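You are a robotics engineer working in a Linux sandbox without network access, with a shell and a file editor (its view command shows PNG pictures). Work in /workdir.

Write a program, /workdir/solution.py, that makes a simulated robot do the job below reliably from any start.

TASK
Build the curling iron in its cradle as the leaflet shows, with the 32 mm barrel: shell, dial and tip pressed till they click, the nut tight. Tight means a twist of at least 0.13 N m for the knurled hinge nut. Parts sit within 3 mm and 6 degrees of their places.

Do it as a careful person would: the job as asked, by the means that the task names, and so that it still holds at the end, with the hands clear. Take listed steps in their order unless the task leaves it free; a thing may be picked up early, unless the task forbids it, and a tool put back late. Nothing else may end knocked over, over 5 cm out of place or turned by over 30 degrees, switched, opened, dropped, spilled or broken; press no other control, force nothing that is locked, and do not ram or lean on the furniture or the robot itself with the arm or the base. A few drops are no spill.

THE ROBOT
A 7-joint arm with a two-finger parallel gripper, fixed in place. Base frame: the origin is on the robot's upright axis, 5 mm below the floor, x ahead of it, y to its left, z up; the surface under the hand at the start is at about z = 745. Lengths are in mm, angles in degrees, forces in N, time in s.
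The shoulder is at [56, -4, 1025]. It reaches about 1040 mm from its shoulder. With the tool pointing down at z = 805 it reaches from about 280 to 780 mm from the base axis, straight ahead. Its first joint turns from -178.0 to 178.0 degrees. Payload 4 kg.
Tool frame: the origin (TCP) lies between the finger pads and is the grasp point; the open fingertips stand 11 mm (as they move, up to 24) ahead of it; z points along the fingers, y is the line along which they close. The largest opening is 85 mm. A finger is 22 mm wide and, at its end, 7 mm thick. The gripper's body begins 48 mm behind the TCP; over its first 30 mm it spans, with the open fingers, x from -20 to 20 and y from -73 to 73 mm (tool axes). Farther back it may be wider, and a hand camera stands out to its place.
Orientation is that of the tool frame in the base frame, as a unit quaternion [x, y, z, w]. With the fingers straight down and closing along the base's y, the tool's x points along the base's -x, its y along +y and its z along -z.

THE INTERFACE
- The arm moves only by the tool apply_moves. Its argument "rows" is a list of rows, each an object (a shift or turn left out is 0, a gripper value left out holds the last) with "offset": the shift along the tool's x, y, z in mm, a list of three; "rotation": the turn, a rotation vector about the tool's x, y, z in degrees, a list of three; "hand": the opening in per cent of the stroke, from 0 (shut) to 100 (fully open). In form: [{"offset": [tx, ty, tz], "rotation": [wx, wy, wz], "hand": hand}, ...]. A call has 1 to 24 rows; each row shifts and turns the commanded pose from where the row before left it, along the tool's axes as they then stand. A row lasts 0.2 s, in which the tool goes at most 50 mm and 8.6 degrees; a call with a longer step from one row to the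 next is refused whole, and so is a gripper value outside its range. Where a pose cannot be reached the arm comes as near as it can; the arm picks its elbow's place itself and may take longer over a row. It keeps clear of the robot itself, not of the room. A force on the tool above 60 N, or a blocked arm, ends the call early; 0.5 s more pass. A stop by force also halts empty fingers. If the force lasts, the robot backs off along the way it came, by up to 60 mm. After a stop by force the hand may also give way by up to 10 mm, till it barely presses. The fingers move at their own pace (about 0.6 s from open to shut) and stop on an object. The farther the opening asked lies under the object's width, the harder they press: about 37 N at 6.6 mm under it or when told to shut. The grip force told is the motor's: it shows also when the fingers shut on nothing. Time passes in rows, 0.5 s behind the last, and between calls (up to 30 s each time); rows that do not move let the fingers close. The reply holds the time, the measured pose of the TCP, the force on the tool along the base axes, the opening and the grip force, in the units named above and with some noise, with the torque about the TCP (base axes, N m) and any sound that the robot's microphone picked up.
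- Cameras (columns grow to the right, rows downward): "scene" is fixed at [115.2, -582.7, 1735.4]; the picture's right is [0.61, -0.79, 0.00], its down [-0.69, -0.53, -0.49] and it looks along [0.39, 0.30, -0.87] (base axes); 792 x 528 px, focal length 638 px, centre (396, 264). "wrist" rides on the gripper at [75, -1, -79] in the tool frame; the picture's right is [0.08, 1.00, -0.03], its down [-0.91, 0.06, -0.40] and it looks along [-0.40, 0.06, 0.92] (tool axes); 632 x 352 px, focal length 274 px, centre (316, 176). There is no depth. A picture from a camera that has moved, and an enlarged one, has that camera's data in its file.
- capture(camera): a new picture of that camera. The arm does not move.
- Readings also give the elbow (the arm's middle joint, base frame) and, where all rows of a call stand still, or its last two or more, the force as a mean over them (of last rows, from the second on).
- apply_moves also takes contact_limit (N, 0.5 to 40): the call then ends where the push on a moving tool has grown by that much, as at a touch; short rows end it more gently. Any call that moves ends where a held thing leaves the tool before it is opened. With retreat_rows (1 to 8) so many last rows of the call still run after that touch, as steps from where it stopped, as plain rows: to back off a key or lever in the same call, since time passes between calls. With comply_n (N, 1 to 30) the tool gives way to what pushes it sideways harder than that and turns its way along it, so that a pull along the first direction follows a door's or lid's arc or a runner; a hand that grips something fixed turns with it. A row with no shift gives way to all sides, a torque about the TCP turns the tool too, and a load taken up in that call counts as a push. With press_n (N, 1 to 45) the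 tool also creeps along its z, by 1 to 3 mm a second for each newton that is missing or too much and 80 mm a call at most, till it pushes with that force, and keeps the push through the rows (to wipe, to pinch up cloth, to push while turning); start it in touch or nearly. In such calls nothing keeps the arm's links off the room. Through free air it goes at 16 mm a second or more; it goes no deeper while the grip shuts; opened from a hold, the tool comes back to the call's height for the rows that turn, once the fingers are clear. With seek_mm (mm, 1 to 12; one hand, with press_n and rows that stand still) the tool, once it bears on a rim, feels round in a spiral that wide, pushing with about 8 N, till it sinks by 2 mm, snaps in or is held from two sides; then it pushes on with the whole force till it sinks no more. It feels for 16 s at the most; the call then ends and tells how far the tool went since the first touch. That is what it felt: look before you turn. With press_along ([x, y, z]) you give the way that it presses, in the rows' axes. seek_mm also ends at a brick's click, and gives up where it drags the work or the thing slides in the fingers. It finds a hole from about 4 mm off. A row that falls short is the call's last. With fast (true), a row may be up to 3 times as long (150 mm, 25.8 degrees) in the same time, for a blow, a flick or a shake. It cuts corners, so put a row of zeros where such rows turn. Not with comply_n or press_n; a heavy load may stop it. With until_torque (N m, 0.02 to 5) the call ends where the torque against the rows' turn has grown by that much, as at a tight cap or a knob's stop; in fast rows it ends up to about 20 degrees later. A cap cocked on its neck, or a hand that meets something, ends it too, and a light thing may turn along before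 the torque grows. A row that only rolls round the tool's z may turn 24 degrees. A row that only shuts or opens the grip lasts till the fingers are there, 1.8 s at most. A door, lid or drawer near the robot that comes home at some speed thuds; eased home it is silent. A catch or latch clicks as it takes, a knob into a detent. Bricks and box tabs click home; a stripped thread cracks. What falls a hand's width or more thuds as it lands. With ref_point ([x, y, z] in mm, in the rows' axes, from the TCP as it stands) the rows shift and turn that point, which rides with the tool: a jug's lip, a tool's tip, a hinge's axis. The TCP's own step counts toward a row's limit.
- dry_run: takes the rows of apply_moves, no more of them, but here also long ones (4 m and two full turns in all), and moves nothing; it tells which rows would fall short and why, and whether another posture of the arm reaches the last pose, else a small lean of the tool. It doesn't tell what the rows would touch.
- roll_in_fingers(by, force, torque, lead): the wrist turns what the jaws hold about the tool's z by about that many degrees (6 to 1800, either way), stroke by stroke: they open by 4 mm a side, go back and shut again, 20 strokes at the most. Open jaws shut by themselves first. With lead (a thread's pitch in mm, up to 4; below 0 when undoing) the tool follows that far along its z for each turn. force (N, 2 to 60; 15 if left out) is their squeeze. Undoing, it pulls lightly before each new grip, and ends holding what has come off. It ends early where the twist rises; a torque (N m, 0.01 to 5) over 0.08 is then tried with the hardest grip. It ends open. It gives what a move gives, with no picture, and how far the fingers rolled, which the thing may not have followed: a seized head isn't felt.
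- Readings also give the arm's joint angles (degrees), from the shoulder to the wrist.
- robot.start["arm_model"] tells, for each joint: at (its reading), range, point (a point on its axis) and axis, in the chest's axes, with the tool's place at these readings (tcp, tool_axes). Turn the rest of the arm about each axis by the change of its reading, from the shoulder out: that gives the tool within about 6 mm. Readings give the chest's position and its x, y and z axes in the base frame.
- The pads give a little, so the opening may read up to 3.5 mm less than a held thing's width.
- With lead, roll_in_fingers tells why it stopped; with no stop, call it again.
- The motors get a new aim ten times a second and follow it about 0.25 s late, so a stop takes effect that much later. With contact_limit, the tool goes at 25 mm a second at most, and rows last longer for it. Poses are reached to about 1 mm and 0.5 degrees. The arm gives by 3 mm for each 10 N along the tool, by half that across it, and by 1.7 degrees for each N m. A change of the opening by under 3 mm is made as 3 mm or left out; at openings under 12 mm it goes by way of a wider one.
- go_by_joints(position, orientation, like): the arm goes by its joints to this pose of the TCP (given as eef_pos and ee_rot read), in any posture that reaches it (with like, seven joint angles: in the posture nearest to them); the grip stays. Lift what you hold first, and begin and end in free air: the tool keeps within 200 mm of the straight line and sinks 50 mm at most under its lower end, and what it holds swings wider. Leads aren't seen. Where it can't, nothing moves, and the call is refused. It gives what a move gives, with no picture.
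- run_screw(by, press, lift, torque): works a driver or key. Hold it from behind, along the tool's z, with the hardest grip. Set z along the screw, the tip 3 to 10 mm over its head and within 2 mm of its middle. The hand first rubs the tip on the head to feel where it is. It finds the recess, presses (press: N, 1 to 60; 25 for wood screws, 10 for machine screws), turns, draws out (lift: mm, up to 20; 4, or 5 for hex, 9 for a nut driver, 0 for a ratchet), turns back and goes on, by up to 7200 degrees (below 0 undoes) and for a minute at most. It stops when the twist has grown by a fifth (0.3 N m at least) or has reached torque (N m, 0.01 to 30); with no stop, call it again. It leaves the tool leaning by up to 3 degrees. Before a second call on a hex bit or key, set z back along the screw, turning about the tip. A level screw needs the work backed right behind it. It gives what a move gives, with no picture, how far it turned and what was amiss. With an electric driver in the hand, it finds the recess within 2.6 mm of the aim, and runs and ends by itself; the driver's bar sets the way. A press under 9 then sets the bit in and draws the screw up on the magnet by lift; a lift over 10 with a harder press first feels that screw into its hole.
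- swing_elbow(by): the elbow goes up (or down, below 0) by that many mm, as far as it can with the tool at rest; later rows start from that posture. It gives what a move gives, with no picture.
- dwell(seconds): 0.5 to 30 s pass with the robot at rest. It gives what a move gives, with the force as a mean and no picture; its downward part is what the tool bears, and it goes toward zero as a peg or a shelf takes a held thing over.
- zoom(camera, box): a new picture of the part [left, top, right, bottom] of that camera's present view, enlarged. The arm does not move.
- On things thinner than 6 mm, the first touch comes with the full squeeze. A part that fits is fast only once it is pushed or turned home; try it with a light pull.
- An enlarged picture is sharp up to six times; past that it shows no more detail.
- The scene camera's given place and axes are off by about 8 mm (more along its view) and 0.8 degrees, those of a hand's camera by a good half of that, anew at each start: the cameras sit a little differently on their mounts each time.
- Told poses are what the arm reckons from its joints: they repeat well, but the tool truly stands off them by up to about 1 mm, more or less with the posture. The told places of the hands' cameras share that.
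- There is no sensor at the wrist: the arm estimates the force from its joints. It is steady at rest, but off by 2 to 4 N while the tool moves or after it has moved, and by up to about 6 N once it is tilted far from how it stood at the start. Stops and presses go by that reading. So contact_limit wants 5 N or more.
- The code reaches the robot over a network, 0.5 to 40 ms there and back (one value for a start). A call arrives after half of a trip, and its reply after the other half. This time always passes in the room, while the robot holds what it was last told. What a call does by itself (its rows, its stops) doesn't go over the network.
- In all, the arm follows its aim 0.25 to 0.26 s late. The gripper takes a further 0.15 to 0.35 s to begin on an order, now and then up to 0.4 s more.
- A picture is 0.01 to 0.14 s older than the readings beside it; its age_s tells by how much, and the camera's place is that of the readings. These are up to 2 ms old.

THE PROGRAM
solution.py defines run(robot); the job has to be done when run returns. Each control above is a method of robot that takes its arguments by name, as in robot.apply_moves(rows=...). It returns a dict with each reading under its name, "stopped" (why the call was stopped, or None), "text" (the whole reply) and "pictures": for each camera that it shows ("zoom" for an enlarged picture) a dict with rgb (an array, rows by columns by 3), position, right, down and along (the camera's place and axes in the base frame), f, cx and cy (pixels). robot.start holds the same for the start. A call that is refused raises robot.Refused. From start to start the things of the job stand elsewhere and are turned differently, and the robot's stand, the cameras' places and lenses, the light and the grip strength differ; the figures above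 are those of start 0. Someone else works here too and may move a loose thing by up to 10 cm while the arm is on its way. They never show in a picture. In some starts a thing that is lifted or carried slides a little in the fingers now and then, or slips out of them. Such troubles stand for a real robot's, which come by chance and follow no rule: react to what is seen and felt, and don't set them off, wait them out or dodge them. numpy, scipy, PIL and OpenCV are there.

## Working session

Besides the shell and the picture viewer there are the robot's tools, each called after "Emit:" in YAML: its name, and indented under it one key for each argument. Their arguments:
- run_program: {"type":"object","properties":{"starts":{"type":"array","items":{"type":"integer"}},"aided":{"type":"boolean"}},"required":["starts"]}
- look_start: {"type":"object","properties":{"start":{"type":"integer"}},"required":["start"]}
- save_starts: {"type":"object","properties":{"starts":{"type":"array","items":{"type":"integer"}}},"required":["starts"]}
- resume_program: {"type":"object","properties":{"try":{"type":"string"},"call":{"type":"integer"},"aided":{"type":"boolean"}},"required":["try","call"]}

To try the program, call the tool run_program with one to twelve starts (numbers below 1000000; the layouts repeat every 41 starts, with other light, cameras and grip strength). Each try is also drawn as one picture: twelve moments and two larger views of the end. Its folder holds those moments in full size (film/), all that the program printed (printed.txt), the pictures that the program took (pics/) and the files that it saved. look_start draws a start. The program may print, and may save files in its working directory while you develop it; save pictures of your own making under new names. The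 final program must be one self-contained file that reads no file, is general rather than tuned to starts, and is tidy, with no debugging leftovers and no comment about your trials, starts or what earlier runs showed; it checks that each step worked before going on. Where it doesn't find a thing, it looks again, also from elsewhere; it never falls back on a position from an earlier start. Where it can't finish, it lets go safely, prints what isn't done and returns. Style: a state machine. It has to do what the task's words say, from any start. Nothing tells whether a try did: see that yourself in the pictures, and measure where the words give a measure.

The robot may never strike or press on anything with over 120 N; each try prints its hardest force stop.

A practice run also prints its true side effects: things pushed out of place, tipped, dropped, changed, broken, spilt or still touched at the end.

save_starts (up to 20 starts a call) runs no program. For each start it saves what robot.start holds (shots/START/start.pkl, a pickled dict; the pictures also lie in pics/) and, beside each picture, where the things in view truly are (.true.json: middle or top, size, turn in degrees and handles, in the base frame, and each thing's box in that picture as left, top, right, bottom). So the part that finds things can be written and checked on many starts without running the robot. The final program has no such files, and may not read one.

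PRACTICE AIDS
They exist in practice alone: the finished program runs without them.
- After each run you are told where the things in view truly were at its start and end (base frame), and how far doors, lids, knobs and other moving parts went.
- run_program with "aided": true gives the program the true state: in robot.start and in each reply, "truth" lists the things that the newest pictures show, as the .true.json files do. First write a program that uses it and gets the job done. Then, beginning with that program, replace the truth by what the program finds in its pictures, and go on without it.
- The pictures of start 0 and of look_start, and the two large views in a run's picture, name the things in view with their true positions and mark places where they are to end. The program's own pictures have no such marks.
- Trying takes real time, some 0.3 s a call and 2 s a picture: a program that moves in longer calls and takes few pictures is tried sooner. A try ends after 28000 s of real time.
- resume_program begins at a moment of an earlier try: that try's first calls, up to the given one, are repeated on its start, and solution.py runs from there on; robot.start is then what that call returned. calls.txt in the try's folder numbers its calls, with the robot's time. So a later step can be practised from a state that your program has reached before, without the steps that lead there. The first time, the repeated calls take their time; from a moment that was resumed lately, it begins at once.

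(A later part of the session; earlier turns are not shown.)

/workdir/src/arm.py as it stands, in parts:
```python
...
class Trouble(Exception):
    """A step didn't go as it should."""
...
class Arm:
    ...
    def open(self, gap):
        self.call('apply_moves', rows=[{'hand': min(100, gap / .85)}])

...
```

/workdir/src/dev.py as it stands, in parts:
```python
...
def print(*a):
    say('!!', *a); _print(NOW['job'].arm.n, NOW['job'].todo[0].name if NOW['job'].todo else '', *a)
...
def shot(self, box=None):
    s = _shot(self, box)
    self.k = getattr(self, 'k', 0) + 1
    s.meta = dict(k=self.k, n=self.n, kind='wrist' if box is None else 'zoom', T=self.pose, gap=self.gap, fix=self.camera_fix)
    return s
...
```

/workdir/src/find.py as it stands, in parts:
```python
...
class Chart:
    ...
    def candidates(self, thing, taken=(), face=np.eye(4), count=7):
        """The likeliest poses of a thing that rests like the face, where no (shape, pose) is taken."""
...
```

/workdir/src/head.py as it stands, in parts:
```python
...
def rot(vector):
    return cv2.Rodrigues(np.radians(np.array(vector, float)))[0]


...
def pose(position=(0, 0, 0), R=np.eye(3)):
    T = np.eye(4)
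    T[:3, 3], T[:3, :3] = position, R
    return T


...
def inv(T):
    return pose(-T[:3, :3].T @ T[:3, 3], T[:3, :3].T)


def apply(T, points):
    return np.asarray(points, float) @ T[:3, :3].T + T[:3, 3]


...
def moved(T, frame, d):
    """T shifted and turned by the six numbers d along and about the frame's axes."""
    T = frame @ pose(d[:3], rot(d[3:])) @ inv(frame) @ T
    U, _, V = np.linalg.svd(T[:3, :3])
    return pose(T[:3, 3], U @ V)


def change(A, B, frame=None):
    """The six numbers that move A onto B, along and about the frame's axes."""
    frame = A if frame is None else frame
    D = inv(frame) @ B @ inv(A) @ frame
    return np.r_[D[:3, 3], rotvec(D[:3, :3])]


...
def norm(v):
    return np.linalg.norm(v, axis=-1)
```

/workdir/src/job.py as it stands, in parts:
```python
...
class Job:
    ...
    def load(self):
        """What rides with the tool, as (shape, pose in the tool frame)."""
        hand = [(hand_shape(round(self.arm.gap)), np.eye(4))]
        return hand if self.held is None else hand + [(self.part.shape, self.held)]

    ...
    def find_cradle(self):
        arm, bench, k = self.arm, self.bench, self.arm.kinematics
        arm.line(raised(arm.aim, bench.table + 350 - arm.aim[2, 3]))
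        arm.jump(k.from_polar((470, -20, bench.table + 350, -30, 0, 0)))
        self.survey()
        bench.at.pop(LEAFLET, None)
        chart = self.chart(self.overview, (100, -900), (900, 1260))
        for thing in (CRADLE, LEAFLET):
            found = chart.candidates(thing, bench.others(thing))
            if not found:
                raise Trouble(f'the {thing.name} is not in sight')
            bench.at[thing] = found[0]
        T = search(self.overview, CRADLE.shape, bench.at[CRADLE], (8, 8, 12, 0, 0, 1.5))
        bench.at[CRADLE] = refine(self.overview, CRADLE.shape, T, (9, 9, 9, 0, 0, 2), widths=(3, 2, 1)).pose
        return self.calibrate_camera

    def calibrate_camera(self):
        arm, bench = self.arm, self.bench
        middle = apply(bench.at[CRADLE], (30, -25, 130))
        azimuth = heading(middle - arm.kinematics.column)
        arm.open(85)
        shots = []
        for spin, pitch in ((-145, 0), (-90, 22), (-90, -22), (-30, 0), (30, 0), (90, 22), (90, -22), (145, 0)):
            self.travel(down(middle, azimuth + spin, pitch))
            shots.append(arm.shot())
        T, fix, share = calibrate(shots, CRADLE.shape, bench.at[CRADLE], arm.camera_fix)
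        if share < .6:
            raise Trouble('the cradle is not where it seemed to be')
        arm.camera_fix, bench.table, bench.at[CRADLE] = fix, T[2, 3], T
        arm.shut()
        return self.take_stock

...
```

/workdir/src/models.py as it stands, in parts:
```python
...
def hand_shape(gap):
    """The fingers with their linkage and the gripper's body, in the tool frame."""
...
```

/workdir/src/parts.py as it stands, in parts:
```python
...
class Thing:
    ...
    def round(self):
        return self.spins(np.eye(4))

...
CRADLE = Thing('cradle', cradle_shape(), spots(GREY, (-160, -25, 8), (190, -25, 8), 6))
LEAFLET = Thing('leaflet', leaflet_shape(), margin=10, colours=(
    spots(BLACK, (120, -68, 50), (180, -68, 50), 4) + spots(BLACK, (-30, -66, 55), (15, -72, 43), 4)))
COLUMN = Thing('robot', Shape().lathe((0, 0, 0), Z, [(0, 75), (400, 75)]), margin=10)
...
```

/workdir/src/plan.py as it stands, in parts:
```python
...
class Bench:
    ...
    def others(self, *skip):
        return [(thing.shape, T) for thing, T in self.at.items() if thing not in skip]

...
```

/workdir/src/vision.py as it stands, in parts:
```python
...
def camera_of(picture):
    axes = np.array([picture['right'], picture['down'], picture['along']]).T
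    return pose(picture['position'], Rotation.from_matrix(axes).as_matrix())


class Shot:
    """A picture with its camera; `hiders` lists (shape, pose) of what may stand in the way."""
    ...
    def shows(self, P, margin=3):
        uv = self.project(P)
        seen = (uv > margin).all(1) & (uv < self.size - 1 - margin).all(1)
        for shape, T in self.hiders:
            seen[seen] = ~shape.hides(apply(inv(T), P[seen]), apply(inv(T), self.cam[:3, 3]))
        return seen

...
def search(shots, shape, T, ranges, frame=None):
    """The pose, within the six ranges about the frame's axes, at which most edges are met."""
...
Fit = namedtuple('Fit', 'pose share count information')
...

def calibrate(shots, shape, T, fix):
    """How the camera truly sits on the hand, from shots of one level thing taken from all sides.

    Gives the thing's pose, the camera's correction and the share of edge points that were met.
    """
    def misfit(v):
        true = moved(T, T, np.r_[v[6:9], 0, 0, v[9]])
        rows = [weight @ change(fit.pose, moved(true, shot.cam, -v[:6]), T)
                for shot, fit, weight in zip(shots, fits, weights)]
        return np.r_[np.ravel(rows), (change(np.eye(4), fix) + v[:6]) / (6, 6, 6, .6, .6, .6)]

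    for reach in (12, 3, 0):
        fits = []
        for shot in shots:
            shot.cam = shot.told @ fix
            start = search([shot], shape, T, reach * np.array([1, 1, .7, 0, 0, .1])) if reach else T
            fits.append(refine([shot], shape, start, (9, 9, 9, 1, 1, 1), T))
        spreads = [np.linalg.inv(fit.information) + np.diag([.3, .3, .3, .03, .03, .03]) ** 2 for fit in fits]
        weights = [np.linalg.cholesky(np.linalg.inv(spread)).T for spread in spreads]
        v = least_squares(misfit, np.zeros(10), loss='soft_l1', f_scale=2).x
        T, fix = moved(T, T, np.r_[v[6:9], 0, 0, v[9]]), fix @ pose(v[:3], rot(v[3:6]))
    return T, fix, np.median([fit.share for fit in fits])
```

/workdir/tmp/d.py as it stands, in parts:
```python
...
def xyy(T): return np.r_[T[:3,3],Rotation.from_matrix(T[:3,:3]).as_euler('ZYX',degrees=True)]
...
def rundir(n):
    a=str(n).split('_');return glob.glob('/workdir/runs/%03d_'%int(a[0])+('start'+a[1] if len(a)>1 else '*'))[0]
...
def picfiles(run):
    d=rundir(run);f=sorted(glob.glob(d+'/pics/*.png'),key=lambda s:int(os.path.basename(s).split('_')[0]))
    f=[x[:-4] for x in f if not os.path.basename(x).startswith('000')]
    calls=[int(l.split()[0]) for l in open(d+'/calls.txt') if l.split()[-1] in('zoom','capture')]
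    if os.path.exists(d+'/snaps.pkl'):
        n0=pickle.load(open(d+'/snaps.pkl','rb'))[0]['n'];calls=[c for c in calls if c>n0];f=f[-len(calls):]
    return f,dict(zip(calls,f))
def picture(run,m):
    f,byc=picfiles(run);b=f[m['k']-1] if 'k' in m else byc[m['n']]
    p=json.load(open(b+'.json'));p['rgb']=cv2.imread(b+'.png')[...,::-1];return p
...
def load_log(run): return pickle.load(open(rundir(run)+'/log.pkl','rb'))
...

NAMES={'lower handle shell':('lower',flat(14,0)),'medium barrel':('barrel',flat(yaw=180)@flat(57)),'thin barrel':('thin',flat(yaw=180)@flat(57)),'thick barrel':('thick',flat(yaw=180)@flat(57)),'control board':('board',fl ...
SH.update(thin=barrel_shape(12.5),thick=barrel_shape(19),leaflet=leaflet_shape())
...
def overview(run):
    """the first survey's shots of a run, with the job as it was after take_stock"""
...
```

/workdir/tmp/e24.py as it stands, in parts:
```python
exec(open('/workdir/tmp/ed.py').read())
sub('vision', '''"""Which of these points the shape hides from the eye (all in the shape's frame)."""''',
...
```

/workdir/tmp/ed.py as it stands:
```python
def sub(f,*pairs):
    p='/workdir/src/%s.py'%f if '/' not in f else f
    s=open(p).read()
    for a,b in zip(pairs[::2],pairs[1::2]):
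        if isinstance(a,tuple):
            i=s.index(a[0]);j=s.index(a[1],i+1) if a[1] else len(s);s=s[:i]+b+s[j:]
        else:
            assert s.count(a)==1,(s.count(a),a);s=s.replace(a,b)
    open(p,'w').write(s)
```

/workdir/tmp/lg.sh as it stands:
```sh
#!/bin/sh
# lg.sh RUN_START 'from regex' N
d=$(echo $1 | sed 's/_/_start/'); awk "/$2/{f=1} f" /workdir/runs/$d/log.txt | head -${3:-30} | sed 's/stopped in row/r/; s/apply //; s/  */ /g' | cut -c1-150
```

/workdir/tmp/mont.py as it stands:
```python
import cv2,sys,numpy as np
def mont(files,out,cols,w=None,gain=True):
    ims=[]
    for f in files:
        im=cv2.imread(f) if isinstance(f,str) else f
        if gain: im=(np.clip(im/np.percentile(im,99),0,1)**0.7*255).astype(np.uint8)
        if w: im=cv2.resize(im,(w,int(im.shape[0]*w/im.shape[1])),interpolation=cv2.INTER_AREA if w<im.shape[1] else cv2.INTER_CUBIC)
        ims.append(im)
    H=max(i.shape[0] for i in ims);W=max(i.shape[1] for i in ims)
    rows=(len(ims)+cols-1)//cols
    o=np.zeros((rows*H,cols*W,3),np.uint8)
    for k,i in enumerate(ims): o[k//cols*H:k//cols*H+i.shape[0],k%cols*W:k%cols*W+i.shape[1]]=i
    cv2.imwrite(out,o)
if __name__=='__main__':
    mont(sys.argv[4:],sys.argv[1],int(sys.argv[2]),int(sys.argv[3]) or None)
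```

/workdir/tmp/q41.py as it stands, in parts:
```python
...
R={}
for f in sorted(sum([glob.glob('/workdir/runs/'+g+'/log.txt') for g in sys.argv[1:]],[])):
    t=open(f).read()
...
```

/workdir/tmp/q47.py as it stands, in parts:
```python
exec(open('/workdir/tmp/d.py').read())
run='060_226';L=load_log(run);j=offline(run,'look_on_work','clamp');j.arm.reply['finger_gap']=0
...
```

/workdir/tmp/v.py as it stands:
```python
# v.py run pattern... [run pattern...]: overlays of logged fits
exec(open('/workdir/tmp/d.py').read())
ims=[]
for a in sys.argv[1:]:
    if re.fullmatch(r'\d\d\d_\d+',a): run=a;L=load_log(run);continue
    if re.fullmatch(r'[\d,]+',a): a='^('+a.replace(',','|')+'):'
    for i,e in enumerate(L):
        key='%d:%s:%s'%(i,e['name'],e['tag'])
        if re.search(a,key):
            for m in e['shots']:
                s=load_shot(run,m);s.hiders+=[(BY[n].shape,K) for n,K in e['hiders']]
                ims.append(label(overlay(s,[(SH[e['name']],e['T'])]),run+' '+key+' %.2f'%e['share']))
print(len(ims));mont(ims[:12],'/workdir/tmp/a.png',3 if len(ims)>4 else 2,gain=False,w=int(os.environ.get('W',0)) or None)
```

```bash
cd /workdir && tmp/lg.sh 063_266 '.' 70; python3 tmp/v.py 063_266 'lower shell:sight$'
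```

```text
0 t0 cpu0 FIND_CRADLE lower shell 
 #0 find_cradle cradle 12 0.61 [-2.59 1.41 -6.29 0. 0. 0.25]
45 t53 cpu3 CALIBRATE_CAMERA lower shell 
 calib [ 520.26 -283.82 729.03 -121.8 ] [ 3.61 2.26 20.71 -0.64 0.38 0.44] 0.94
73 t99 cpu5 TAKE_STOCK lower shell 
 #1 locate 32 mm barrel 2 0.98 [-0.37 0.28 -0.15 -0. -0. -0.08]
 #2 locate 38 mm barrel 1 0.98 [-0.18 0.15 -0.13 -0. -0. -0.27]
 #3 locate 25 mm barrel 2 0.99 [-0.23 0.11 -0.17 0. -0. 1.43]
 #4 locate board 1 0.97 [-0.17 -0.13 0.03 0. 0. -0.04]
 #5 locate clamp 2 0.93 [ 0.25 0.46 -0.08 -0. 0. 0. ]
 #6 locate lower shell 1 0.99 [ 0.54 0.35 -0.34 0. 0. 0.02]
 #7 locate upper shell 2 0.99 [-0.07 -0.01 -0.16 -0. 0. -0.06]
 #8 locate button 1 1.00 [-0.1 -0.23 -0.01 0. -0. -0. ]
 #9 locate nut 1 1.00 [-0.2 0.03 -0.01 -0. 0. -0. ]
 #10 locate tip 1 1.00 [ 0.04 0.04 0. -0. -0. 0.1 ]
 #11 locate dial 1 1.00 [ 0.38 -0.16 -0.01 0. -0. -0. ]
 #12 locate swivel 1 0.97 [ 0.46 -0.28 0.01 0. 0. 1.32]
117 t176 cpu32 APPROACH lower shell 
 #13 sight lower shell 3 0.99 [-0.48 -0.01 0.28 -0. -0. 0.05]
 #14 sight lower shell 3 1.00 [ 0.15 -0.07 0.13 0. -0. 0.04]
128 t188 cpu35 TAKE lower shell polar [681. -62. 754. -15. 0. 0.] final True opening 50 width 36
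 134 10 F [-0.7, -1.0, 1.4] gap 50.4 r 1 
!! take: the fingers did not get hold of the lower shell
136 t196 cpu35 RECOVER lower shell 
136 t196 cpu35 APPROACH lower shell 
 #15 sight lower shell 3 0.98 [ 0.46 -0.01 0.08 -0. -0. -0.02]
 #16 sight lower shell 3 0.99 [-0.16 0.08 0.01 -0. -0. 0. ]
147 t205 cpu37 TAKE lower shell polar [665. -62. 754. -15. 0. -0.] final True opening 50 width 36
 153 10 F [-1.9, -0.9, 3.1] gap 50.4 r 1 
!! take: the fingers did not get hold of the lower shell
155 t212 cpu37 RECOVER lower shell 
155 t212 cpu37 APPROACH lower shell 
 #17 sight lower shell 3 0.99 [-0.31 -0.07 -0.24 -0. -0. -0. ]
 #18 sight lower shell 3 0.99 [-0.16 -0. 0.18 -0. -0. 0.01]
167 t222 cpu39 TAKE lower shell polar [698. -63. 754. -15. -0. -0.] final True opening 50 width 36
 171 10 F [-0.7, 0.6, 1.6] gap 50.4 r 1 
!! take: the fingers did not get hold of the lower shell
173 t228 cpu39 RECOVER lower shell 
173 t228 cpu39 APPROACH lower shell 
 #19 sight lower shell 3 0.99 [ 0.75 -0.19 0.05 -0. 0. -0.02]
 #20 sight lower shell 3 0.99 [-0.03 0.26 0.07 -0. -0. 0.05]
184 t236 cpu41 TAKE lower shell polar [648. -61. 754. -16. -0. -0.] final True opening 50 width 36
 187 10 F [-1.5, -0.6, 2.7] gap 50.4 r 1 
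!! take: the fingers did not get hold of the lower shell
189 t241 cpu41 RECOVER lower shell 
189 t241 cpu41 FINISH lower shell 
!! Not done: lower shell, 32 mm barrel, board, swivel, button, upper shell, dial, clamp, nut, tip.
24
```

```bash
cd /workdir && cat tmp/d.py; cat > tmp/q50.py <<'EOF'
exec(open('/workdir/tmp/d.py').read())
out=[]
for d in sorted(glob.glob('runs/0[456]*')):
    try: txt=open(d+'/log.txt').read()
    except: continue
    m=re.search(r'calib \[(.*?)\] \[(.*?)\] (\S+)',txt)
    if not m: continue
    run=os.path.basename(d).replace('_start','_');tr={}
    for e in load_log(run)[:14]:
        for t in e['truth'] or []: tr.setdefault(t['name'],t)
    H={'lower handle shell':25,'medium barrel':17,'control board':18.3,'cord swivel':9.3,'power button':9.9,'iron clamp':14,'upper handle shell':9,'heat dial':7.5,'knurled hinge nut':7.5,'cool tip':16}
    z=np.mean([tr[n]['centre'][2]-h for n,h in H.items() if n in tr])
    a=np.array(m[1].split(),float);b=np.array(m[2].split(),float)
    s0=re.search(r'find_cradle cradle \d+ (\S+)',txt)[1]
    out.append((round(a[2]-z,1),run,b[2],m[3],s0))
out.sort()
print(len(out));print(*out[:6],sep='\n');print(*out[-4:],sep='\n');print(np.std([o[0] for o in out[1:]]),np.mean([o[0] for o in out[1:]]))
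print(sorted(o[3] for o in out)[:10]);print(sorted(o[4] for o in out)[:10])
EOF
python3 tmp/q50.py
```

```text
import sys,os,json,glob; sys.path.insert(0,'/workdir/tmp')
for f in os.environ.get('SRC','head vision models find parts arm plan job').split():
    if os.path.exists(f'/workdir/src/{f}.py'): exec(open(f'/workdir/src/{f}.py').read())
import pickle,time
from mont import mont
np.set_printoptions(precision=2,suppress=True,linewidth=170)
SH=dict(lower=lower_shell_shape(),barrel=barrel_shape(),board=board_shape(),swivel=swivel_shape(),button=button_shape(),upper=upper_shell_shape(),dial=dial_shape(),clamp=clamp_shape(),nut=nut_shape(),tip=tip_shape(),cradle=cradle_shape())
def wrap(a): return (a+180)%360-180
def xyy(T): return np.r_[T[:3,3],Rotation.from_matrix(T[:3,:3]).as_euler('ZYX',degrees=True)]
def bright(rgb):
    im=np.ascontiguousarray(rgb[...,::-1]); return (np.clip(im/np.percentile(im,99.5),0,1)**0.7*255).astype(np.uint8)
import re
def rundir(n):
    a=str(n).split('_');return glob.glob('/workdir/runs/%03d_'%int(a[0])+('start'+a[1] if len(a)>1 else '*'))[0]
@lru_cache(None)
def picfiles(run):
    d=rundir(run);f=sorted(glob.glob(d+'/pics/*.png'),key=lambda s:int(os.path.basename(s).split('_')[0]))
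    f=[x[:-4] for x in f if not os.path.basename(x).startswith('000')]
    calls=[int(l.split()[0]) for l in open(d+'/calls.txt') if l.split()[-1] in('zoom','capture')]
    if os.path.exists(d+'/snaps.pkl'):
        n0=pickle.load(open(d+'/snaps.pkl','rb'))[0]['n'];calls=[c for c in calls if c>n0];f=f[-len(calls):]
    return f,dict(zip(calls,f))
def picture(run,m):
    f,byc=picfiles(run);b=f[m['k']-1] if 'k' in m else byc[m['n']]
    p=json.load(open(b+'.json'));p['rgb']=cv2.imread(b+'.png')[...,::-1];return p
def load_shot(run,m,fix=None):
    s=Shot(picture(run,m),m['fix'] if fix is None else fix,[(hand_shape(round(m['gap'])),m['T'])]);s.meta=m;return s
def load_log(run): return pickle.load(open(rundir(run)+'/log.pkl','rb'))
def overlay(shot,items,k=1):
    im=cv2.resize(bright(shot.rgb),None,fx=k,fy=k,interpolation=cv2.INTER_CUBIC)
    for shape,T in items:
        e=Edges(shot,shape,T,1,3000)
        if not e.n: continue
        o,w,mm=e.nearest(0,.4)
        for (u,v),oo,ww,good in zip(e.uv,o,w,mm):
            cv2.circle(im,(int(((u+.5)*k-.5)*16),int(((v+.5)*k-.5)*16)),16,(0,255,0) if good else (255,0,255),-1,cv2.LINE_AA,4)
    return im
def label(im,t):
    cv2.putText(im,t,(4,14),0,.5,(0,0,0),3);cv2.putText(im,t,(4,14),0,.5,(0,255,255),1);return im

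NAMES={'lower handle shell':('lower',flat(14,0)),'medium barrel':('barrel',flat(yaw=180)@flat(57)),'thin barrel':('thin',flat(yaw=180)@flat(57)),'thick barrel':('thick',flat(yaw=180)@flat(57)),'control board':('board',flat()),'cord swivel':('swivel',flat(-15.5)),'power button':('button',flat()),'iron clamp':('clamp',flat(-23,16.5)),'upper handle shell':('upper',flat()),'heat dial':('dial',flat()),'knurled hinge nut':('nut',flat()),'cool tip':('tip',flat()),'leaflet':('leaflet',flat())}
SH.update(thin=barrel_shape(12.5),thick=barrel_shape(19),leaflet=leaflet_shape())
def survey(s,fix=np.eye(4)):
    P=pickle.load(open(f'/workdir/data/survey{s}.pkl','rb'));tr={}
    for p in P:
        for t in p['truth'] or []: tr[t['name']]=t
    z=np.median([t['foot_top_z'][0] for n,t in tr.items() if n in NAMES])
    T={NAMES[n][0]:flat(*t['centre'][:2],z,t['yaw'])@NAMES[n][1] for n,t in tr.items() if n in NAMES}
    shots=[Shot(p,fix,[(hand_shape(round(p['gap'])),p['T'])]) for p in P]
    return shots,T,z,tr
TH=dict(lower=LOWER,barrel=BARREL,thin=THIN_BARREL,thick=THICK_BARREL,board=BOARD,swivel=SWIVEL,button=BUTTON,clamp=CLAMP,upper=UPPER,dial=DIAL,nut=NUT,tip=TIP,leaflet=LEAFLET,cradle=CRADLE)
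SH.update({t.name:t.shape for t in TH.values()});BY={t.name:t for t in TH.values()};SH.update({'peg '+t.name:t.peg for t in STEPS if t.peg})

def offline(run,state,part,k=0):
    S=[s for s in pickle.load(open(rundir(run)+'/snaps.pkl','rb')) if s['state']==state and part in (s['todo']+['end'])[0]][k]
    class R: pass
    r=R();r.start=dict(S['start']);r.start['pictures']={'wrist':dict(S['start']['pictures']['wrist'],rgb=np.zeros((352,632,3),np.uint8))}
    job=Job(r);by=dict(BY,robot=COLUMN);a=job.arm;a.aim=a.pose=S['aim'];a.camera_fix=S['fix']
    vars(job).update(S['job']);job.todo=[by[n] for n in S['todo']];job.grasp=S['grasp'] and Grasp(*S['grasp'])
    job.bench.at={by[n]:T for n,T in S['at'].items()};job.bench.table=S['table'];job.bench.outline=S.get("outline")
    if job.grasp: a.reply['finger_gap']=job.grasp.width
    return job

def overview(run):
    """the first survey's shots of a run, with the job as it was after take_stock"""
    L=load_log(run);j=offline(run,'approach','lower');shots=[load_shot(run,m) for m in [e for e in L if e['tag']=='find_cradle'][-1]['shots']]
    j.overview=shots;tr={}
    for e in L[::-1]:
        if e['state'] in('find_cradle','take_stock'):
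            for t in e['truth'] or []: tr[t['name']]=t
    j.true={TH[NAMES[n][0]]:flat(*t['centre'][:2],j.bench.table,t['yaw'])@NAMES[n][1] for n,t in tr.items() if n in NAMES}
    return j
104
(np.float64(-13.0), '063_266', np.float64(20.71), '0.94', '0.61')
(np.float64(-1.1), '057_208', np.float64(-1.41), '0.99', '0.89')
(np.float64(-0.4), '063_260', np.float64(3.14), '0.96', '0.62')
(np.float64(-0.3), '045_24', np.float64(-2.33), '0.97', '0.90')
(np.float64(-0.3), '054_180', np.float64(1.94), '0.96', '0.87')
(np.float64(-0.3), '057_216', np.float64(3.61), '0.94', '0.78')
(np.float64(1.1), '044_87', np.float64(7.38), '0.89', '0.77')
(np.float64(1.1), '056_190', np.float64(-0.94), '0.99', '0.93')
(np.float64(1.2), '052_138', np.float64(3.93), '0.91', '0.79')
(np.float64(1.3), '063_262', np.float64(-3.07), '1.00', '0.89')
0.3870293093605205 0.4174757281553399
['0.89', '0.90', '0.91', '0.91', '0.92', '0.93', '0.93', '0.93', '0.93', '0.93']
['0.46', '0.60', '0.61', '0.62', '0.62', '0.64', '0.64', '0.70', '0.72', '0.72']
```

```bash
cd /workdir && cat > tmp/q51.py <<'EOF'
exec(open('/workdir/tmp/d.py').read())
def cal_data(run):
    S=pickle.load(open(rundir(run)+'/snaps.pkl','rb'))
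    i=[k for k,s in enumerate(S) if s['state']=='calibrate_camera'][0]
    n0,n1=S[i]['n'],S[i+1]['n'];f,byc=picfiles(run);shots=[]
    for n in byc:
        if n0<n<=n1:
            p=picture(run,dict(n=n));shots.append(Shot(p,np.eye(4),[(hand_shape(85),camera_of(p)@inv(S[i]['mount']))]))
    return shots,S[i]['at']['cradle'],S[i+1]['at']['cradle'],S[i+1]['fix']
if __name__=='__main__' and len(sys.argv)>1 and sys.argv[0].endswith('q51.py'):
  for run in sys.argv[1:]:
    shots,T,T1,fix=cal_data(run);print(run,xyy(T),xyy(T1))
    _r=refine
    def refine(*a,**k):
        f=_r(*a,**k);print('  ',xyy(f.pose),'%.2f'%f.share,f.count);return f
    r=calibrate(shots,CRADLE.shape,T,np.eye(4));print(xyy(r[0]),change(np.eye(4),r[1]),r[2])
    r=calibrate(shots,CRADLE.shape,r[0],r[1]);print(xyy(r[0]),change(np.eye(4),r[1]),r[2])
    refine=_r
EOF
python3 tmp/q51.py 063_266
```

```text
063_266 [ 515.33 -289.19  727.44 -121.49    0.      0.  ] [ 520.26 -283.82  729.03 -121.8     0.      0.  ]
   [ 505.57 -296.23  732.79 -121.44   -0.79    0.14] 0.65 906
   [ 518.95 -293.23  729.08 -121.33    0.49    0.83] 0.59 692
   [ 516.38 -295.94  742.59 -121.74   -0.56    0.57] 0.99 478
   [ 527.88 -293.03  742.4  -121.72   -1.54    0.48] 0.79 708
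   [ 526.93 -288.72  734.5  -121.6    -0.56    1.32] 0.64 842
   [ 514.78 -273.9   719.43 -121.5     1.56   -1.82] 0.41 446
   [ 524.17 -271.79  743.24 -121.8     0.65   -0.38] 0.99 601
   [ 514.34 -274.93  735.38 -121.53    0.59    2.26] 0.67 781
   [ 518.21 -287.42  727.17 -121.35    0.07    0.31] 0.70 902
   [ 518.74 -285.43  741.1  -121.38   -0.06    0.44] 0.99 636
   [ 514.47 -288.65  731.51 -121.54    0.04    3.13] 0.47 462
   [ 520.73 -285.16  739.11 -121.58   -0.03   -0.02] 0.88 706
   [ 521.88 -283.22  738.52 -121.5     1.33    0.19] 0.85 798
   [ 519.   -285.57  740.53 -121.4     0.07    0.33] 0.89 386
   [ 524.38 -276.64  741.39 -121.48    1.72    0.29] 0.85 588
   [ 521.06 -282.91  728.93 -121.47    0.37    2.45] 0.68 796
   [ 521.15 -283.59  729.43 -121.22    0.11    0.49] 0.99 875
   [ 519.99 -282.59  730.21 -121.23    0.36    0.31] 0.89 614
   [ 518.58 -287.19  730.6  -121.31    0.04    0.65] 0.82 464
   [ 519.67 -282.44  729.12 -121.3     0.32    0.  ] 0.99 707
   [ 519.   -283.34  728.91 -121.26    0.02   -0.21] 0.98 806
   [ 520.12 -284.16  729.52 -121.22   -0.16    0.49] 0.91 369
   [ 519.88 -282.68  730.43 -121.35    0.1     0.03] 0.84 588
   [ 520.63 -284.72  728.67 -121.27   -0.22    0.35] 0.97 794
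[ 520.26 -283.82  729.03 -121.8     0.      0.  ] [ 3.61  2.26 20.71 -0.64  0.38  0.44] 0.9415262162697193
   [ 520.49 -283.91  728.95 -121.75    0.11    0.24] 0.99 875
   [ 517.54 -287.78  729.94 -121.74    0.03    0.31] 0.99 635
   [ 523.17 -279.37  729.89 -121.76    0.12    0.06] 0.99 478
   [ 520.13 -283.6   728.67 -121.83    0.1     0.11] 0.99 708
   [ 519.99 -283.85  728.65 -121.8     0.      0.04] 0.98 806
   [ 523.01 -279.48  729.43 -121.78    0.05    0.4 ] 1.00 372
   [ 517.32 -288.32  730.15 -121.82   -0.02    0.14] 0.99 601
   [ 520.58 -284.31  728.41 -121.81    0.01    0.26] 0.97 794
   [ 520.02 -283.72  742.84 -121.46    0.08    0.18] 1.00 873
   [ 520.12 -283.52  742.87 -121.48   -0.03    0.19] 0.99 635
   [ 520.11 -283.8   742.75 -121.48    0.06    0.17] 0.99 478
   [ 520.18 -283.71  742.6  -121.54    0.05    0.16] 1.00 703
   [ 520.19 -283.66  742.64 -121.51    0.03    0.1 ] 0.99 774
   [ 520.21 -283.46  742.51 -121.51    0.11    0.5 ] 1.00 372
   [ 520.25 -283.51  743.05 -121.54    0.07    0.04] 0.99 601
   [ 520.36 -283.79  742.36 -121.51    0.06    0.22] 1.00 753
   [ 520.03 -283.73  742.84 -121.46    0.08    0.18] 1.00 873
   [ 520.12 -283.5   742.86 -121.47   -0.04    0.19] 0.99 635
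   [ 520.12 -283.79  742.77 -121.48    0.04    0.16] 0.99 478
   [ 520.17 -283.7   742.61 -121.54    0.05    0.17] 1.00 703
   [ 520.17 -283.65  742.65 -121.5     0.03    0.11] 0.99 774
   [ 520.2  -283.46  742.5  -121.51    0.11    0.51] 1.00 372
   [ 520.23 -283.52  743.06 -121.54    0.08    0.03] 0.99 601
   [ 520.36 -283.8   742.36 -121.51    0.07    0.22] 1.00 753
[ 520.17 -283.61  742.67 -121.51    0.      0.  ] [ 2.18  7.11  7.61 -0.59  0.5   0.17] 0.995993545565149
```

```bash
cd /workdir && cat > tmp/e25.py <<'EOF'
exec(open('/workdir/tmp/ed.py').read())
sub('vision', ('    for reach in (12, 3, 0):', None), '''    def best_fit(shot):
        shot.cam, fit = shot.told @ fix, Fit(T, 0, 0, None)
        for reach in (2, 7, 16, 4):
            if fit.share < .93:
                start = search([shot], shape, T if reach > 4 else fit.pose, reach * np.array([1, 1, 1, 0, 0, .1]))
                fit = max(refine([shot], shape, start, (9, 9, 9, 1, 1, 1), T), fit, key=lambda fit: fit.share)
        return fit

    for _ in range(9):
        fits = [best_fit(shot) for shot in shots]
        best = max(fit.share for fit in fits)
        spreads = [np.linalg.inv(fit.information) + np.diag(np.repeat([.3, .03], 3) * 1e3 ** (best - fit.share)) ** 2
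                   for fit in fits]
        weights = [np.linalg.cholesky(np.linalg.inv(spread)).T for spread in spreads]
        v = least_squares(misfit, np.zeros(10), loss='soft_l1', f_scale=2).x
        T, fix = moved(T, T, np.r_[v[6:9], 0, 0, v[9]]), fix @ pose(v[:3], rot(v[3:6]))
        if norm(v) < .5:
            break
    return T, fix, np.mean([fit.share > .6 and norm((fit.pose - T)[:3, 3]) < 2.5 for fit in fits])
''', "Gives the thing's pose, the camera's correction and the share of edge points that were met.",
 "Gives the thing's pose, the camera's correction and the share of the shots that agree with both.")
sub('job', '''        if share < .6:
            raise Trouble('the cradle''', '''        if share < .7:
            raise Trouble('the cradle''')
EOF
python3 tmp/e25.py; cat > tmp/q52.py <<'EOF'
exec(open('/workdir/tmp/q51.py').read())
from multiprocessing import Pool
def one(run):
    try: shots,T,T1,fix=cal_data(run)
    except Exception as e: return None
    if len(shots)!=8: return None
    t=time.process_time();r=calibrate(shots,CRADLE.shape,T,np.eye(4));t=time.process_time()-t
    rng=np.random.default_rng(hash(run)%1000)
    r2=calibrate(shots,CRADLE.shape,moved(T,T,np.r_[rng.normal(0,7,3),0,0,rng.normal(0,1)]),np.eye(4))
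    return run,change(T1,r[0])[:3].round(1),r[2],round(t,1),round(norm(change(r[0],r2[0])),1),r2[2]
runs=[os.path.basename(d).replace('_start','_') for d in sorted(glob.glob('runs/0[456]*'))]
with Pool(os.cpu_count()) as p: R=[r for r in p.map(one,runs) if r]
print(len(R),os.cpu_count())
for key in (lambda r:-norm(r[1]),lambda r:r[2],lambda r:-r[3],lambda r:-r[4]):
    print(*sorted(R,key=key)[:4],sep='\n');print()
EOF
OMP_NUM_THREADS=1 OPENBLAS_NUM_THREADS=1 timeout 570 python3 tmp/q52.py
```

```text
104 2
('063_266', array([-0.1, -0.2, 13.6]), np.float64(1.0), 2.8, np.float64(0.0), np.float64(1.0))
('044_101', array([ 0. ,  0. , -0.1]), np.float64(1.0), 1.5, np.float64(0.0), np.float64(1.0))
('045_21', array([-0. , -0. , -0.1]), np.float64(1.0), 2.6, np.float64(0.0), np.float64(1.0))
('050_129', array([ 0. ,  0. , -0.1]), np.float64(1.0), 3.4, np.float64(0.0), np.float64(1.0))

('044_101', array([ 0. ,  0. , -0.1]), np.float64(1.0), 1.5, np.float64(0.0), np.float64(1.0))
('044_82', array([ 0., -0.,  0.]), np.float64(1.0), 1.1, np.float64(0.0), np.float64(1.0))
('044_83', array([0., 0., 0.]), np.float64(1.0), 1.7, np.float64(0.0), np.float64(1.0))
('044_87', array([-0., -0.,  0.]), np.float64(1.0), 4.1, np.float64(0.0), np.float64(1.0))

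('059_231', array([-0., -0., -0.]), np.float64(1.0), 4.2, np.float64(0.0), np.float64(1.0))
('062_253', array([-0. , -0. ,  0.1]), np.float64(1.0), 4.2, np.float64(0.0), np.float64(1.0))
('044_87', array([-0., -0.,  0.]), np.float64(1.0), 4.1, np.float64(0.0), np.float64(1.0))
('045_25', array([ 0., -0., -0.]), np.float64(1.0), 3.9, np.float64(0.0), np.float64(1.0))

('044_101', array([ 0. ,  0. , -0.1]), np.float64(1.0), 1.5, np.float64(0.0), np.float64(1.0))
('044_82', array([ 0., -0.,  0.]), np.float64(1.0), 1.1, np.float64(0.0), np.float64(1.0))
('044_83', array([0., 0., 0.]), np.float64(1.0), 1.7, np.float64(0.0), np.float64(1.0))
('044_87', array([-0., -0.,  0.]), np.float64(1.0), 4.1, np.float64(0.0), np.float64(1.0))
```

```bash
cd /workdir && cat > tmp/q53.py <<'EOF'
exec(open('/workdir/tmp/q51.py').read())
from multiprocessing import Pool
SIG=np.array([4.5,4.5,5.5,.5,.5,.5])*1.7
def one(run):
    try: shots,T,T1,fix=cal_data(run);j=overview(run)
    except Exception as e: return None
    if len(shots)!=8 or run=='063_266': return None
    rng=np.random.default_rng(int(run.replace('_','')));e=rng.normal(0,SIG);E=pose(e[:3],rot(e[3:]))
    L1=j.bench.at[LEAFLET]
    for s in shots+j.overview: s.told=s.cam=s.told@fix@inv(E)
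    S=pickle.load(open(rundir(run)+'/snaps.pkl','rb'))[0]
    b=j.bench;b.at={COLUMN:b.at[COLUMN]};b.table=S['table'];b.outline=None;j.arm.camera_fix=np.eye(4)
    j.survey=lambda:0;j.arm.line=j.arm.jump=lambda *a:0
    try: j.find_cradle()
    except Trouble as t: return run,e.round(1),str(t),99
    T=b.at[CRADLE];r=calibrate(shots,CRADLE.shape,T,np.eye(4))
    return run,e.round(1),change(T1,T)[[0,1,2,5]].round(),change(L1,b.at[LEAFLET])[[0,1,2,5]].round(),r[2],round(norm(change(T1,r[0])),1)
runs=[os.path.basename(d).replace('_start','_') for d in sorted(glob.glob('runs/0[56]*'))]
F=[]
for r in runs:
    try: F.append(change(np.eye(4),cal_data(r)[3]))
    except: pass
print(np.std(F,0))
with Pool(2) as p: R=[r for r in p.map(one,runs) if r]
print(len(R))
print(*sorted(R,key=lambda r:-r[-1])[:6],sep='\n')
R=[r for r in R if len(r)>4];print()
print(*sorted(R,key=lambda r:-norm(r[2]))[:4],sep='\n');print()
print(*sorted(R,key=lambda r:-norm(r[3]))[:8],sep='\n')
EOF
OMP_NUM_THREADS=1 OPENBLAS_NUM_THREADS=1 timeout 570 python3 tmp/q53.py
```

```text
[3.01 2.43 5.61 0.31 0.26 0.29]
87
('050_127', array([ 2.7,  0.2, 22.9, -0.6, -0.7, -0.9]), array([-54., 266.,  -4.,  -2.]), array([ 8., -2.,  2., -1.]), np.float64(0.0), np.float64(277.9))
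('059_231', array([ 6.1,  0.3, 17.3,  0.1,  0. , -1.1]), array([ 24., 240.,  15., 162.]), array([ 3., 10.,  4., -1.]), np.float64(0.0), np.float64(252.6))
('052_140', array([ 2.7, 22.8, -2.8,  0.6,  0.5,  1.9]), array([   3.,  164.,    4., -179.]), array([15.,  7.,  5.,  0.]), np.float64(0.0), np.float64(240.9))
('062_249', array([ 8.6,  8.1, -3.4, -1. ,  0.4,  0.7]), array([-12., 270., -12.,   4.]), array([27.,  3.,  0.,  1.]), np.float64(0.0), np.float64(234.0))
('059_226', array([-15.4,  17.4,  13. ,  -1.3,  -0.1,   0.9]), array([104., 205.,  -4.,  10.]), array([ 15., -21.,  -4.,   1.]), np.float64(0.125), np.float64(210.7))
('050_125', array([ 5.4, -2.6, -1.7, -1.1, -0.9,  0.6]), array([  4.,  -7., -15.,   0.]), array([ 0., -0.,  2., -0.]), np.float64(1.0), np.float64(0.1))

('059_231', array([ 6.1,  0.3, 17.3,  0.1,  0. , -1.1]), array([ 24., 240.,  15., 162.]), array([ 3., 10.,  4., -1.]), np.float64(0.0), np.float64(252.6))
('050_127', array([ 2.7,  0.2, 22.9, -0.6, -0.7, -0.9]), array([-54., 266.,  -4.,  -2.]), array([ 8., -2.,  2., -1.]), np.float64(0.0), np.float64(277.9))
('062_249', array([ 8.6,  8.1, -3.4, -1. ,  0.4,  0.7]), array([-12., 270., -12.,   4.]), array([27.,  3.,  0.,  1.]), np.float64(0.0), np.float64(234.0))
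('052_140', array([ 2.7, 22.8, -2.8,  0.6,  0.5,  1.9]), array([   3.,  164.,    4., -179.]), array([15.,  7.,  5.,  0.]), np.float64(0.0), np.float64(240.9))

('062_257', array([-13.5,  -0.5,  -0.6,   2.2,   0. ,   0.8]), array([-14.,  -4.,  24.,   1.]), array([-142., -639.,    2., -176.]), np.float64(1.0), np.float64(0.0))
('057_218', array([-15.8,  -9. , -14.4,  -0.1,  -1.3,   0.4]), array([-20., -19.,  11.,   1.]), array([ 624., -222.,   -3.,   91.]), np.float64(1.0), np.float64(0.1))
('059_222', array([  4.2,  -8.7, -12. ,   0.8,   1.1,   1.5]), array([-9., 20., -6.,  1.]), array([-25.,  18.,   5.,   1.]), np.float64(1.0), np.float64(0.1))
('063_261', array([16.3, 12. ,  0.2,  1.4,  1.9, -0.8]), array([36., 30.,  2., -0.]), array([-2., 29., -0., -3.]), np.float64(1.0), np.float64(0.1))
('057_216', array([ -3.4,  13.9, -19.6,   0.3,  -1.6,  -0.5]), array([  7., -16.,  -6.,  -0.]), array([ 11., -25.,   3.,  -1.]), np.float64(1.0), np.float64(0.1))
('062_249', array([ 8.6,  8.1, -3.4, -1. ,  0.4,  0.7]), array([-12., 270., -12.,   4.]), array([27.,  3.,  0.,  1.]), np.float64(0.0), np.float64(234.0))
('059_226', array([-15.4,  17.4,  13. ,  -1.3,  -0.1,   0.9]), array([104., 205.,  -4.,  10.]), array([ 15., -21.,  -4.,   1.]), np.float64(0.125), np.float64(210.7))
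('059_221', array([ 9.6, -8.8, 10.7, -0.3,  0.7, -0.9]), array([-4., 14., 11., -0.]), array([-10.,  23.,  -7.,  -1.]), np.float64(1.0), np.float64(0.1))
```

```bash
cd /workdir && cat > tmp/e26.py <<'EOF'
exec(open('/workdir/tmp/ed.py').read())
sub('vision', ('    def best_fit(shot):', '    for _ in range(9):'), '',
 '        fits = [best_fit(shot) for shot in shots]\n', '''        for shot in shots:
            shot.cam = shot.told @ fix
        fits = [fit_alone(shot, shape, T) for shot in shots]
''',
 'def calibrate(shots', '''def fit_alone(shot, shape, T):
    """The fit of a level thing in one shot, whose camera may be well off its given place."""
    fit = Fit(T, 0, 0, None)
    for reach in (2, 7, 16, 4):
        if fit.share < .93:
            start = search([shot], shape, T if reach > 4 else fit.pose, reach * np.array([1, 1, 1, 0, 0, .1]))
            fit = max(refine([shot], shape, start, (9, 9, 9, 1, 1, 1), T), fit, key=lambda fit: fit.share)
    return fit


def calibrate(shots''')
EOF
python3 tmp/e26.py; cat > tmp/q54.py <<'EOF'
exec(open('/workdir/tmp/q51.py').read())
SIG=np.array([4.5,4.5,5.5,.5,.5,.5])*1.7
for run in sys.argv[1:]:
    shots,T,T1,fix=cal_data(run);j=overview(run)
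    rng=np.random.default_rng(int(run.replace('_','')));e=rng.normal(0,SIG);E=pose(e[:3],rot(e[3:]))
    L1=j.bench.at[LEAFLET]
    for s in shots+j.overview: s.told=s.cam=s.told@fix@inv(E)
    S=pickle.load(open(rundir(run)+'/snaps.pkl','rb'))[0]
    b=j.bench;b.at={COLUMN:b.at[COLUMN]};b.table=S['table'];b.outline=None;j.arm.camera_fix=np.eye(4)
    chart = j.chart(j.overview, (100, -900), (900, 1260));print(run,e.round(1),(T1[2,3]-b.table).round())
    for thing,K in ((CRADLE,T1),(LEAFLET,L1)):
      for T in chart.candidates(thing,b.others(thing))[:5]:
        cloud=apply(T,thing.shape.cloud)
        view=max(chart.shots,key=lambda s: s.shows(cloud, 10).mean() / norm(s.cam[:3, 3] - cloud.mean(0)) ** .5)
        f=fit_alone(view,thing.shape,T);print('  ',thing.name[0],change(K,T)[[0,1,5]].round(),'%.2f'%f.share,f.count,change(K,f.pose)[[0,1,5]].round())
EOF
python3 tmp/q54.py 050_127 059_231 062_249 059_226 062_257
```

```text
050_127 [ 2.7  0.2 22.9 -0.6 -0.7 -0.9] -2.0
   c [-52. 263.  -2.] 0.68 1081 [-43. 270.  -3.]
   c [12. -8. -0.] 0.94 1082 [  9. -10.  -1.]
   c [-366.   42.   28.] 0.35 928 [-370.   40.   28.]
   c [88. 52. 29.] 0.37 1007 [78. 63. 27.]
   c [-176. -123.  172.] 0.31 1067 [-177. -122.  172.]
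   l [ 8. -2. -1.] 0.97 89 [ 5. -3. -0.]
   l [   3. -167.    1.] 0.65 123 [   5. -166.    1.]
   l [ 345. -261. -169.] 0.56 124 [ 345. -257. -169.]
   l [ 390. -255. -171.] 0.57 110 [ 375. -259. -173.]
   l [ 233. -115.   15.] 0.51 80 [ 224. -112.   14.]
059_231 [ 6.1  0.3 17.3  0.1  0.  -1.1] -4.0
   c [ 28. 244. 163.] 0.54 898 [ 18. 239. 162.]
   c [-0.  4. -1.] 0.68 906 [ 8.  5. -1.]
   c [-231.   -8.  175.] 0.41 753 [-231.   -7.  176.]
   c [-183.  -12.  175.] 0.41 739 [-182.  -12.  174.]
   c [-368.   49.   -1.] 0.39 829 [-363.   43.   -0.]
   l [ 3. 10. -1.] 1.00 70 [ 2.  9. -1.]
   l [-37.  10.  -1.] 0.71 72 [-33.  10.  -1.]
   l [56.  9. -1.] 0.49 73 [55.  8. -1.]
   l [403.  33. -87.] 0.40 97 [398.  44. -87.]
   l [ 251. -128.   93.] 0.35 122 [ 251. -127.   94.]
062_249 [ 8.6  8.1 -3.4 -1.   0.4  0.7] -8.0
   c [-15. 259.   3.] 0.74 1060 [-12. 262.   2.]
   c [17. 13.  1.] 0.91 871 [17.  8.  1.]
   c [-253.  -92.  163.] 0.49 1024 [-268.  -82.  164.]
   c [-248.   12. -172.] 0.39 889 [-257.    9. -173.]
   c [-392.  -20.   -8.] 0.39 966 [-399.  -20.  -10.]
   l [27.  3.  1.] 0.90 93 [19.  4.  0.]
   l [ 413. -344.  108.] 0.47 117 [ 414. -344.  108.]
   l [485. -92. -66.] 0.36 98 [496. -89. -69.]
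   l [ 402. -305.  106.] 0.36 138 [ 399. -308.  106.]
   l [ 541. -231.  -73.] 0.38 112 [ 542. -220.  -73.]
059_226 [-15.4  17.4  13.   -1.3  -0.1   0.9] 4.0
   c [102. 194.  10.] 0.69 908 [112. 204.  10.]
   c [ 28. -17.  -1.] 0.99 1089 [ 21. -31.   1.]
   c [ 58. 197.   9.] 0.68 1026 [ 51. 194.  10.]
   c [ 146.  175. -168.] 0.62 936 [ 147.  171. -169.]
   c [ 197.  193. -167.] 0.52 999 [ 195.  191. -168.]
   l [ 15. -21.   1.] 0.86 87 [ 15. -21.   1.]
   l [ 47. -24.  -0.] 0.99 78 [ 30. -23.   1.]
   l [176. -29.  -4.] 0.56 88 [174. -28.  -2.]
   l [ 271. -248.  152.] 0.59 32 [ 281. -271.  153.]
   l [-27. -22.   1.] 0.74 88 [-27. -24.   1.]
062_257 [-13.5  -0.5  -0.6   2.2   0.    0.8] -2.0
   c [-20.  -8.   2.] 0.97 782 [-21.  -5.   1.]
   c [-53. -10.   2.] 0.59 861 [-43.  -6.   1.]
   c [  14.  -34. -178.] 0.50 960 [   9.  -31. -179.]
   c [-30. 104.   4.] 0.46 1033 [-13. 100.   0.]
   c [ 119. -199.    2.] 0.29 941 [ 119. -197.    1.]
   l [-142. -639. -176.] 0.82 85 [-159. -627. -177.]
   l [-19.  -5.   1.] 0.94 90 [-21.  -4.   0.]
   l [-177. -643. -177.] 0.82 88 [-179. -638. -177.]
   l [ 606. -407.    2.] 0.61 89 [ 606. -402.    2.]
   l [ 456. -411.    2.] 0.59 121 [ 451. -412.    2.]
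```

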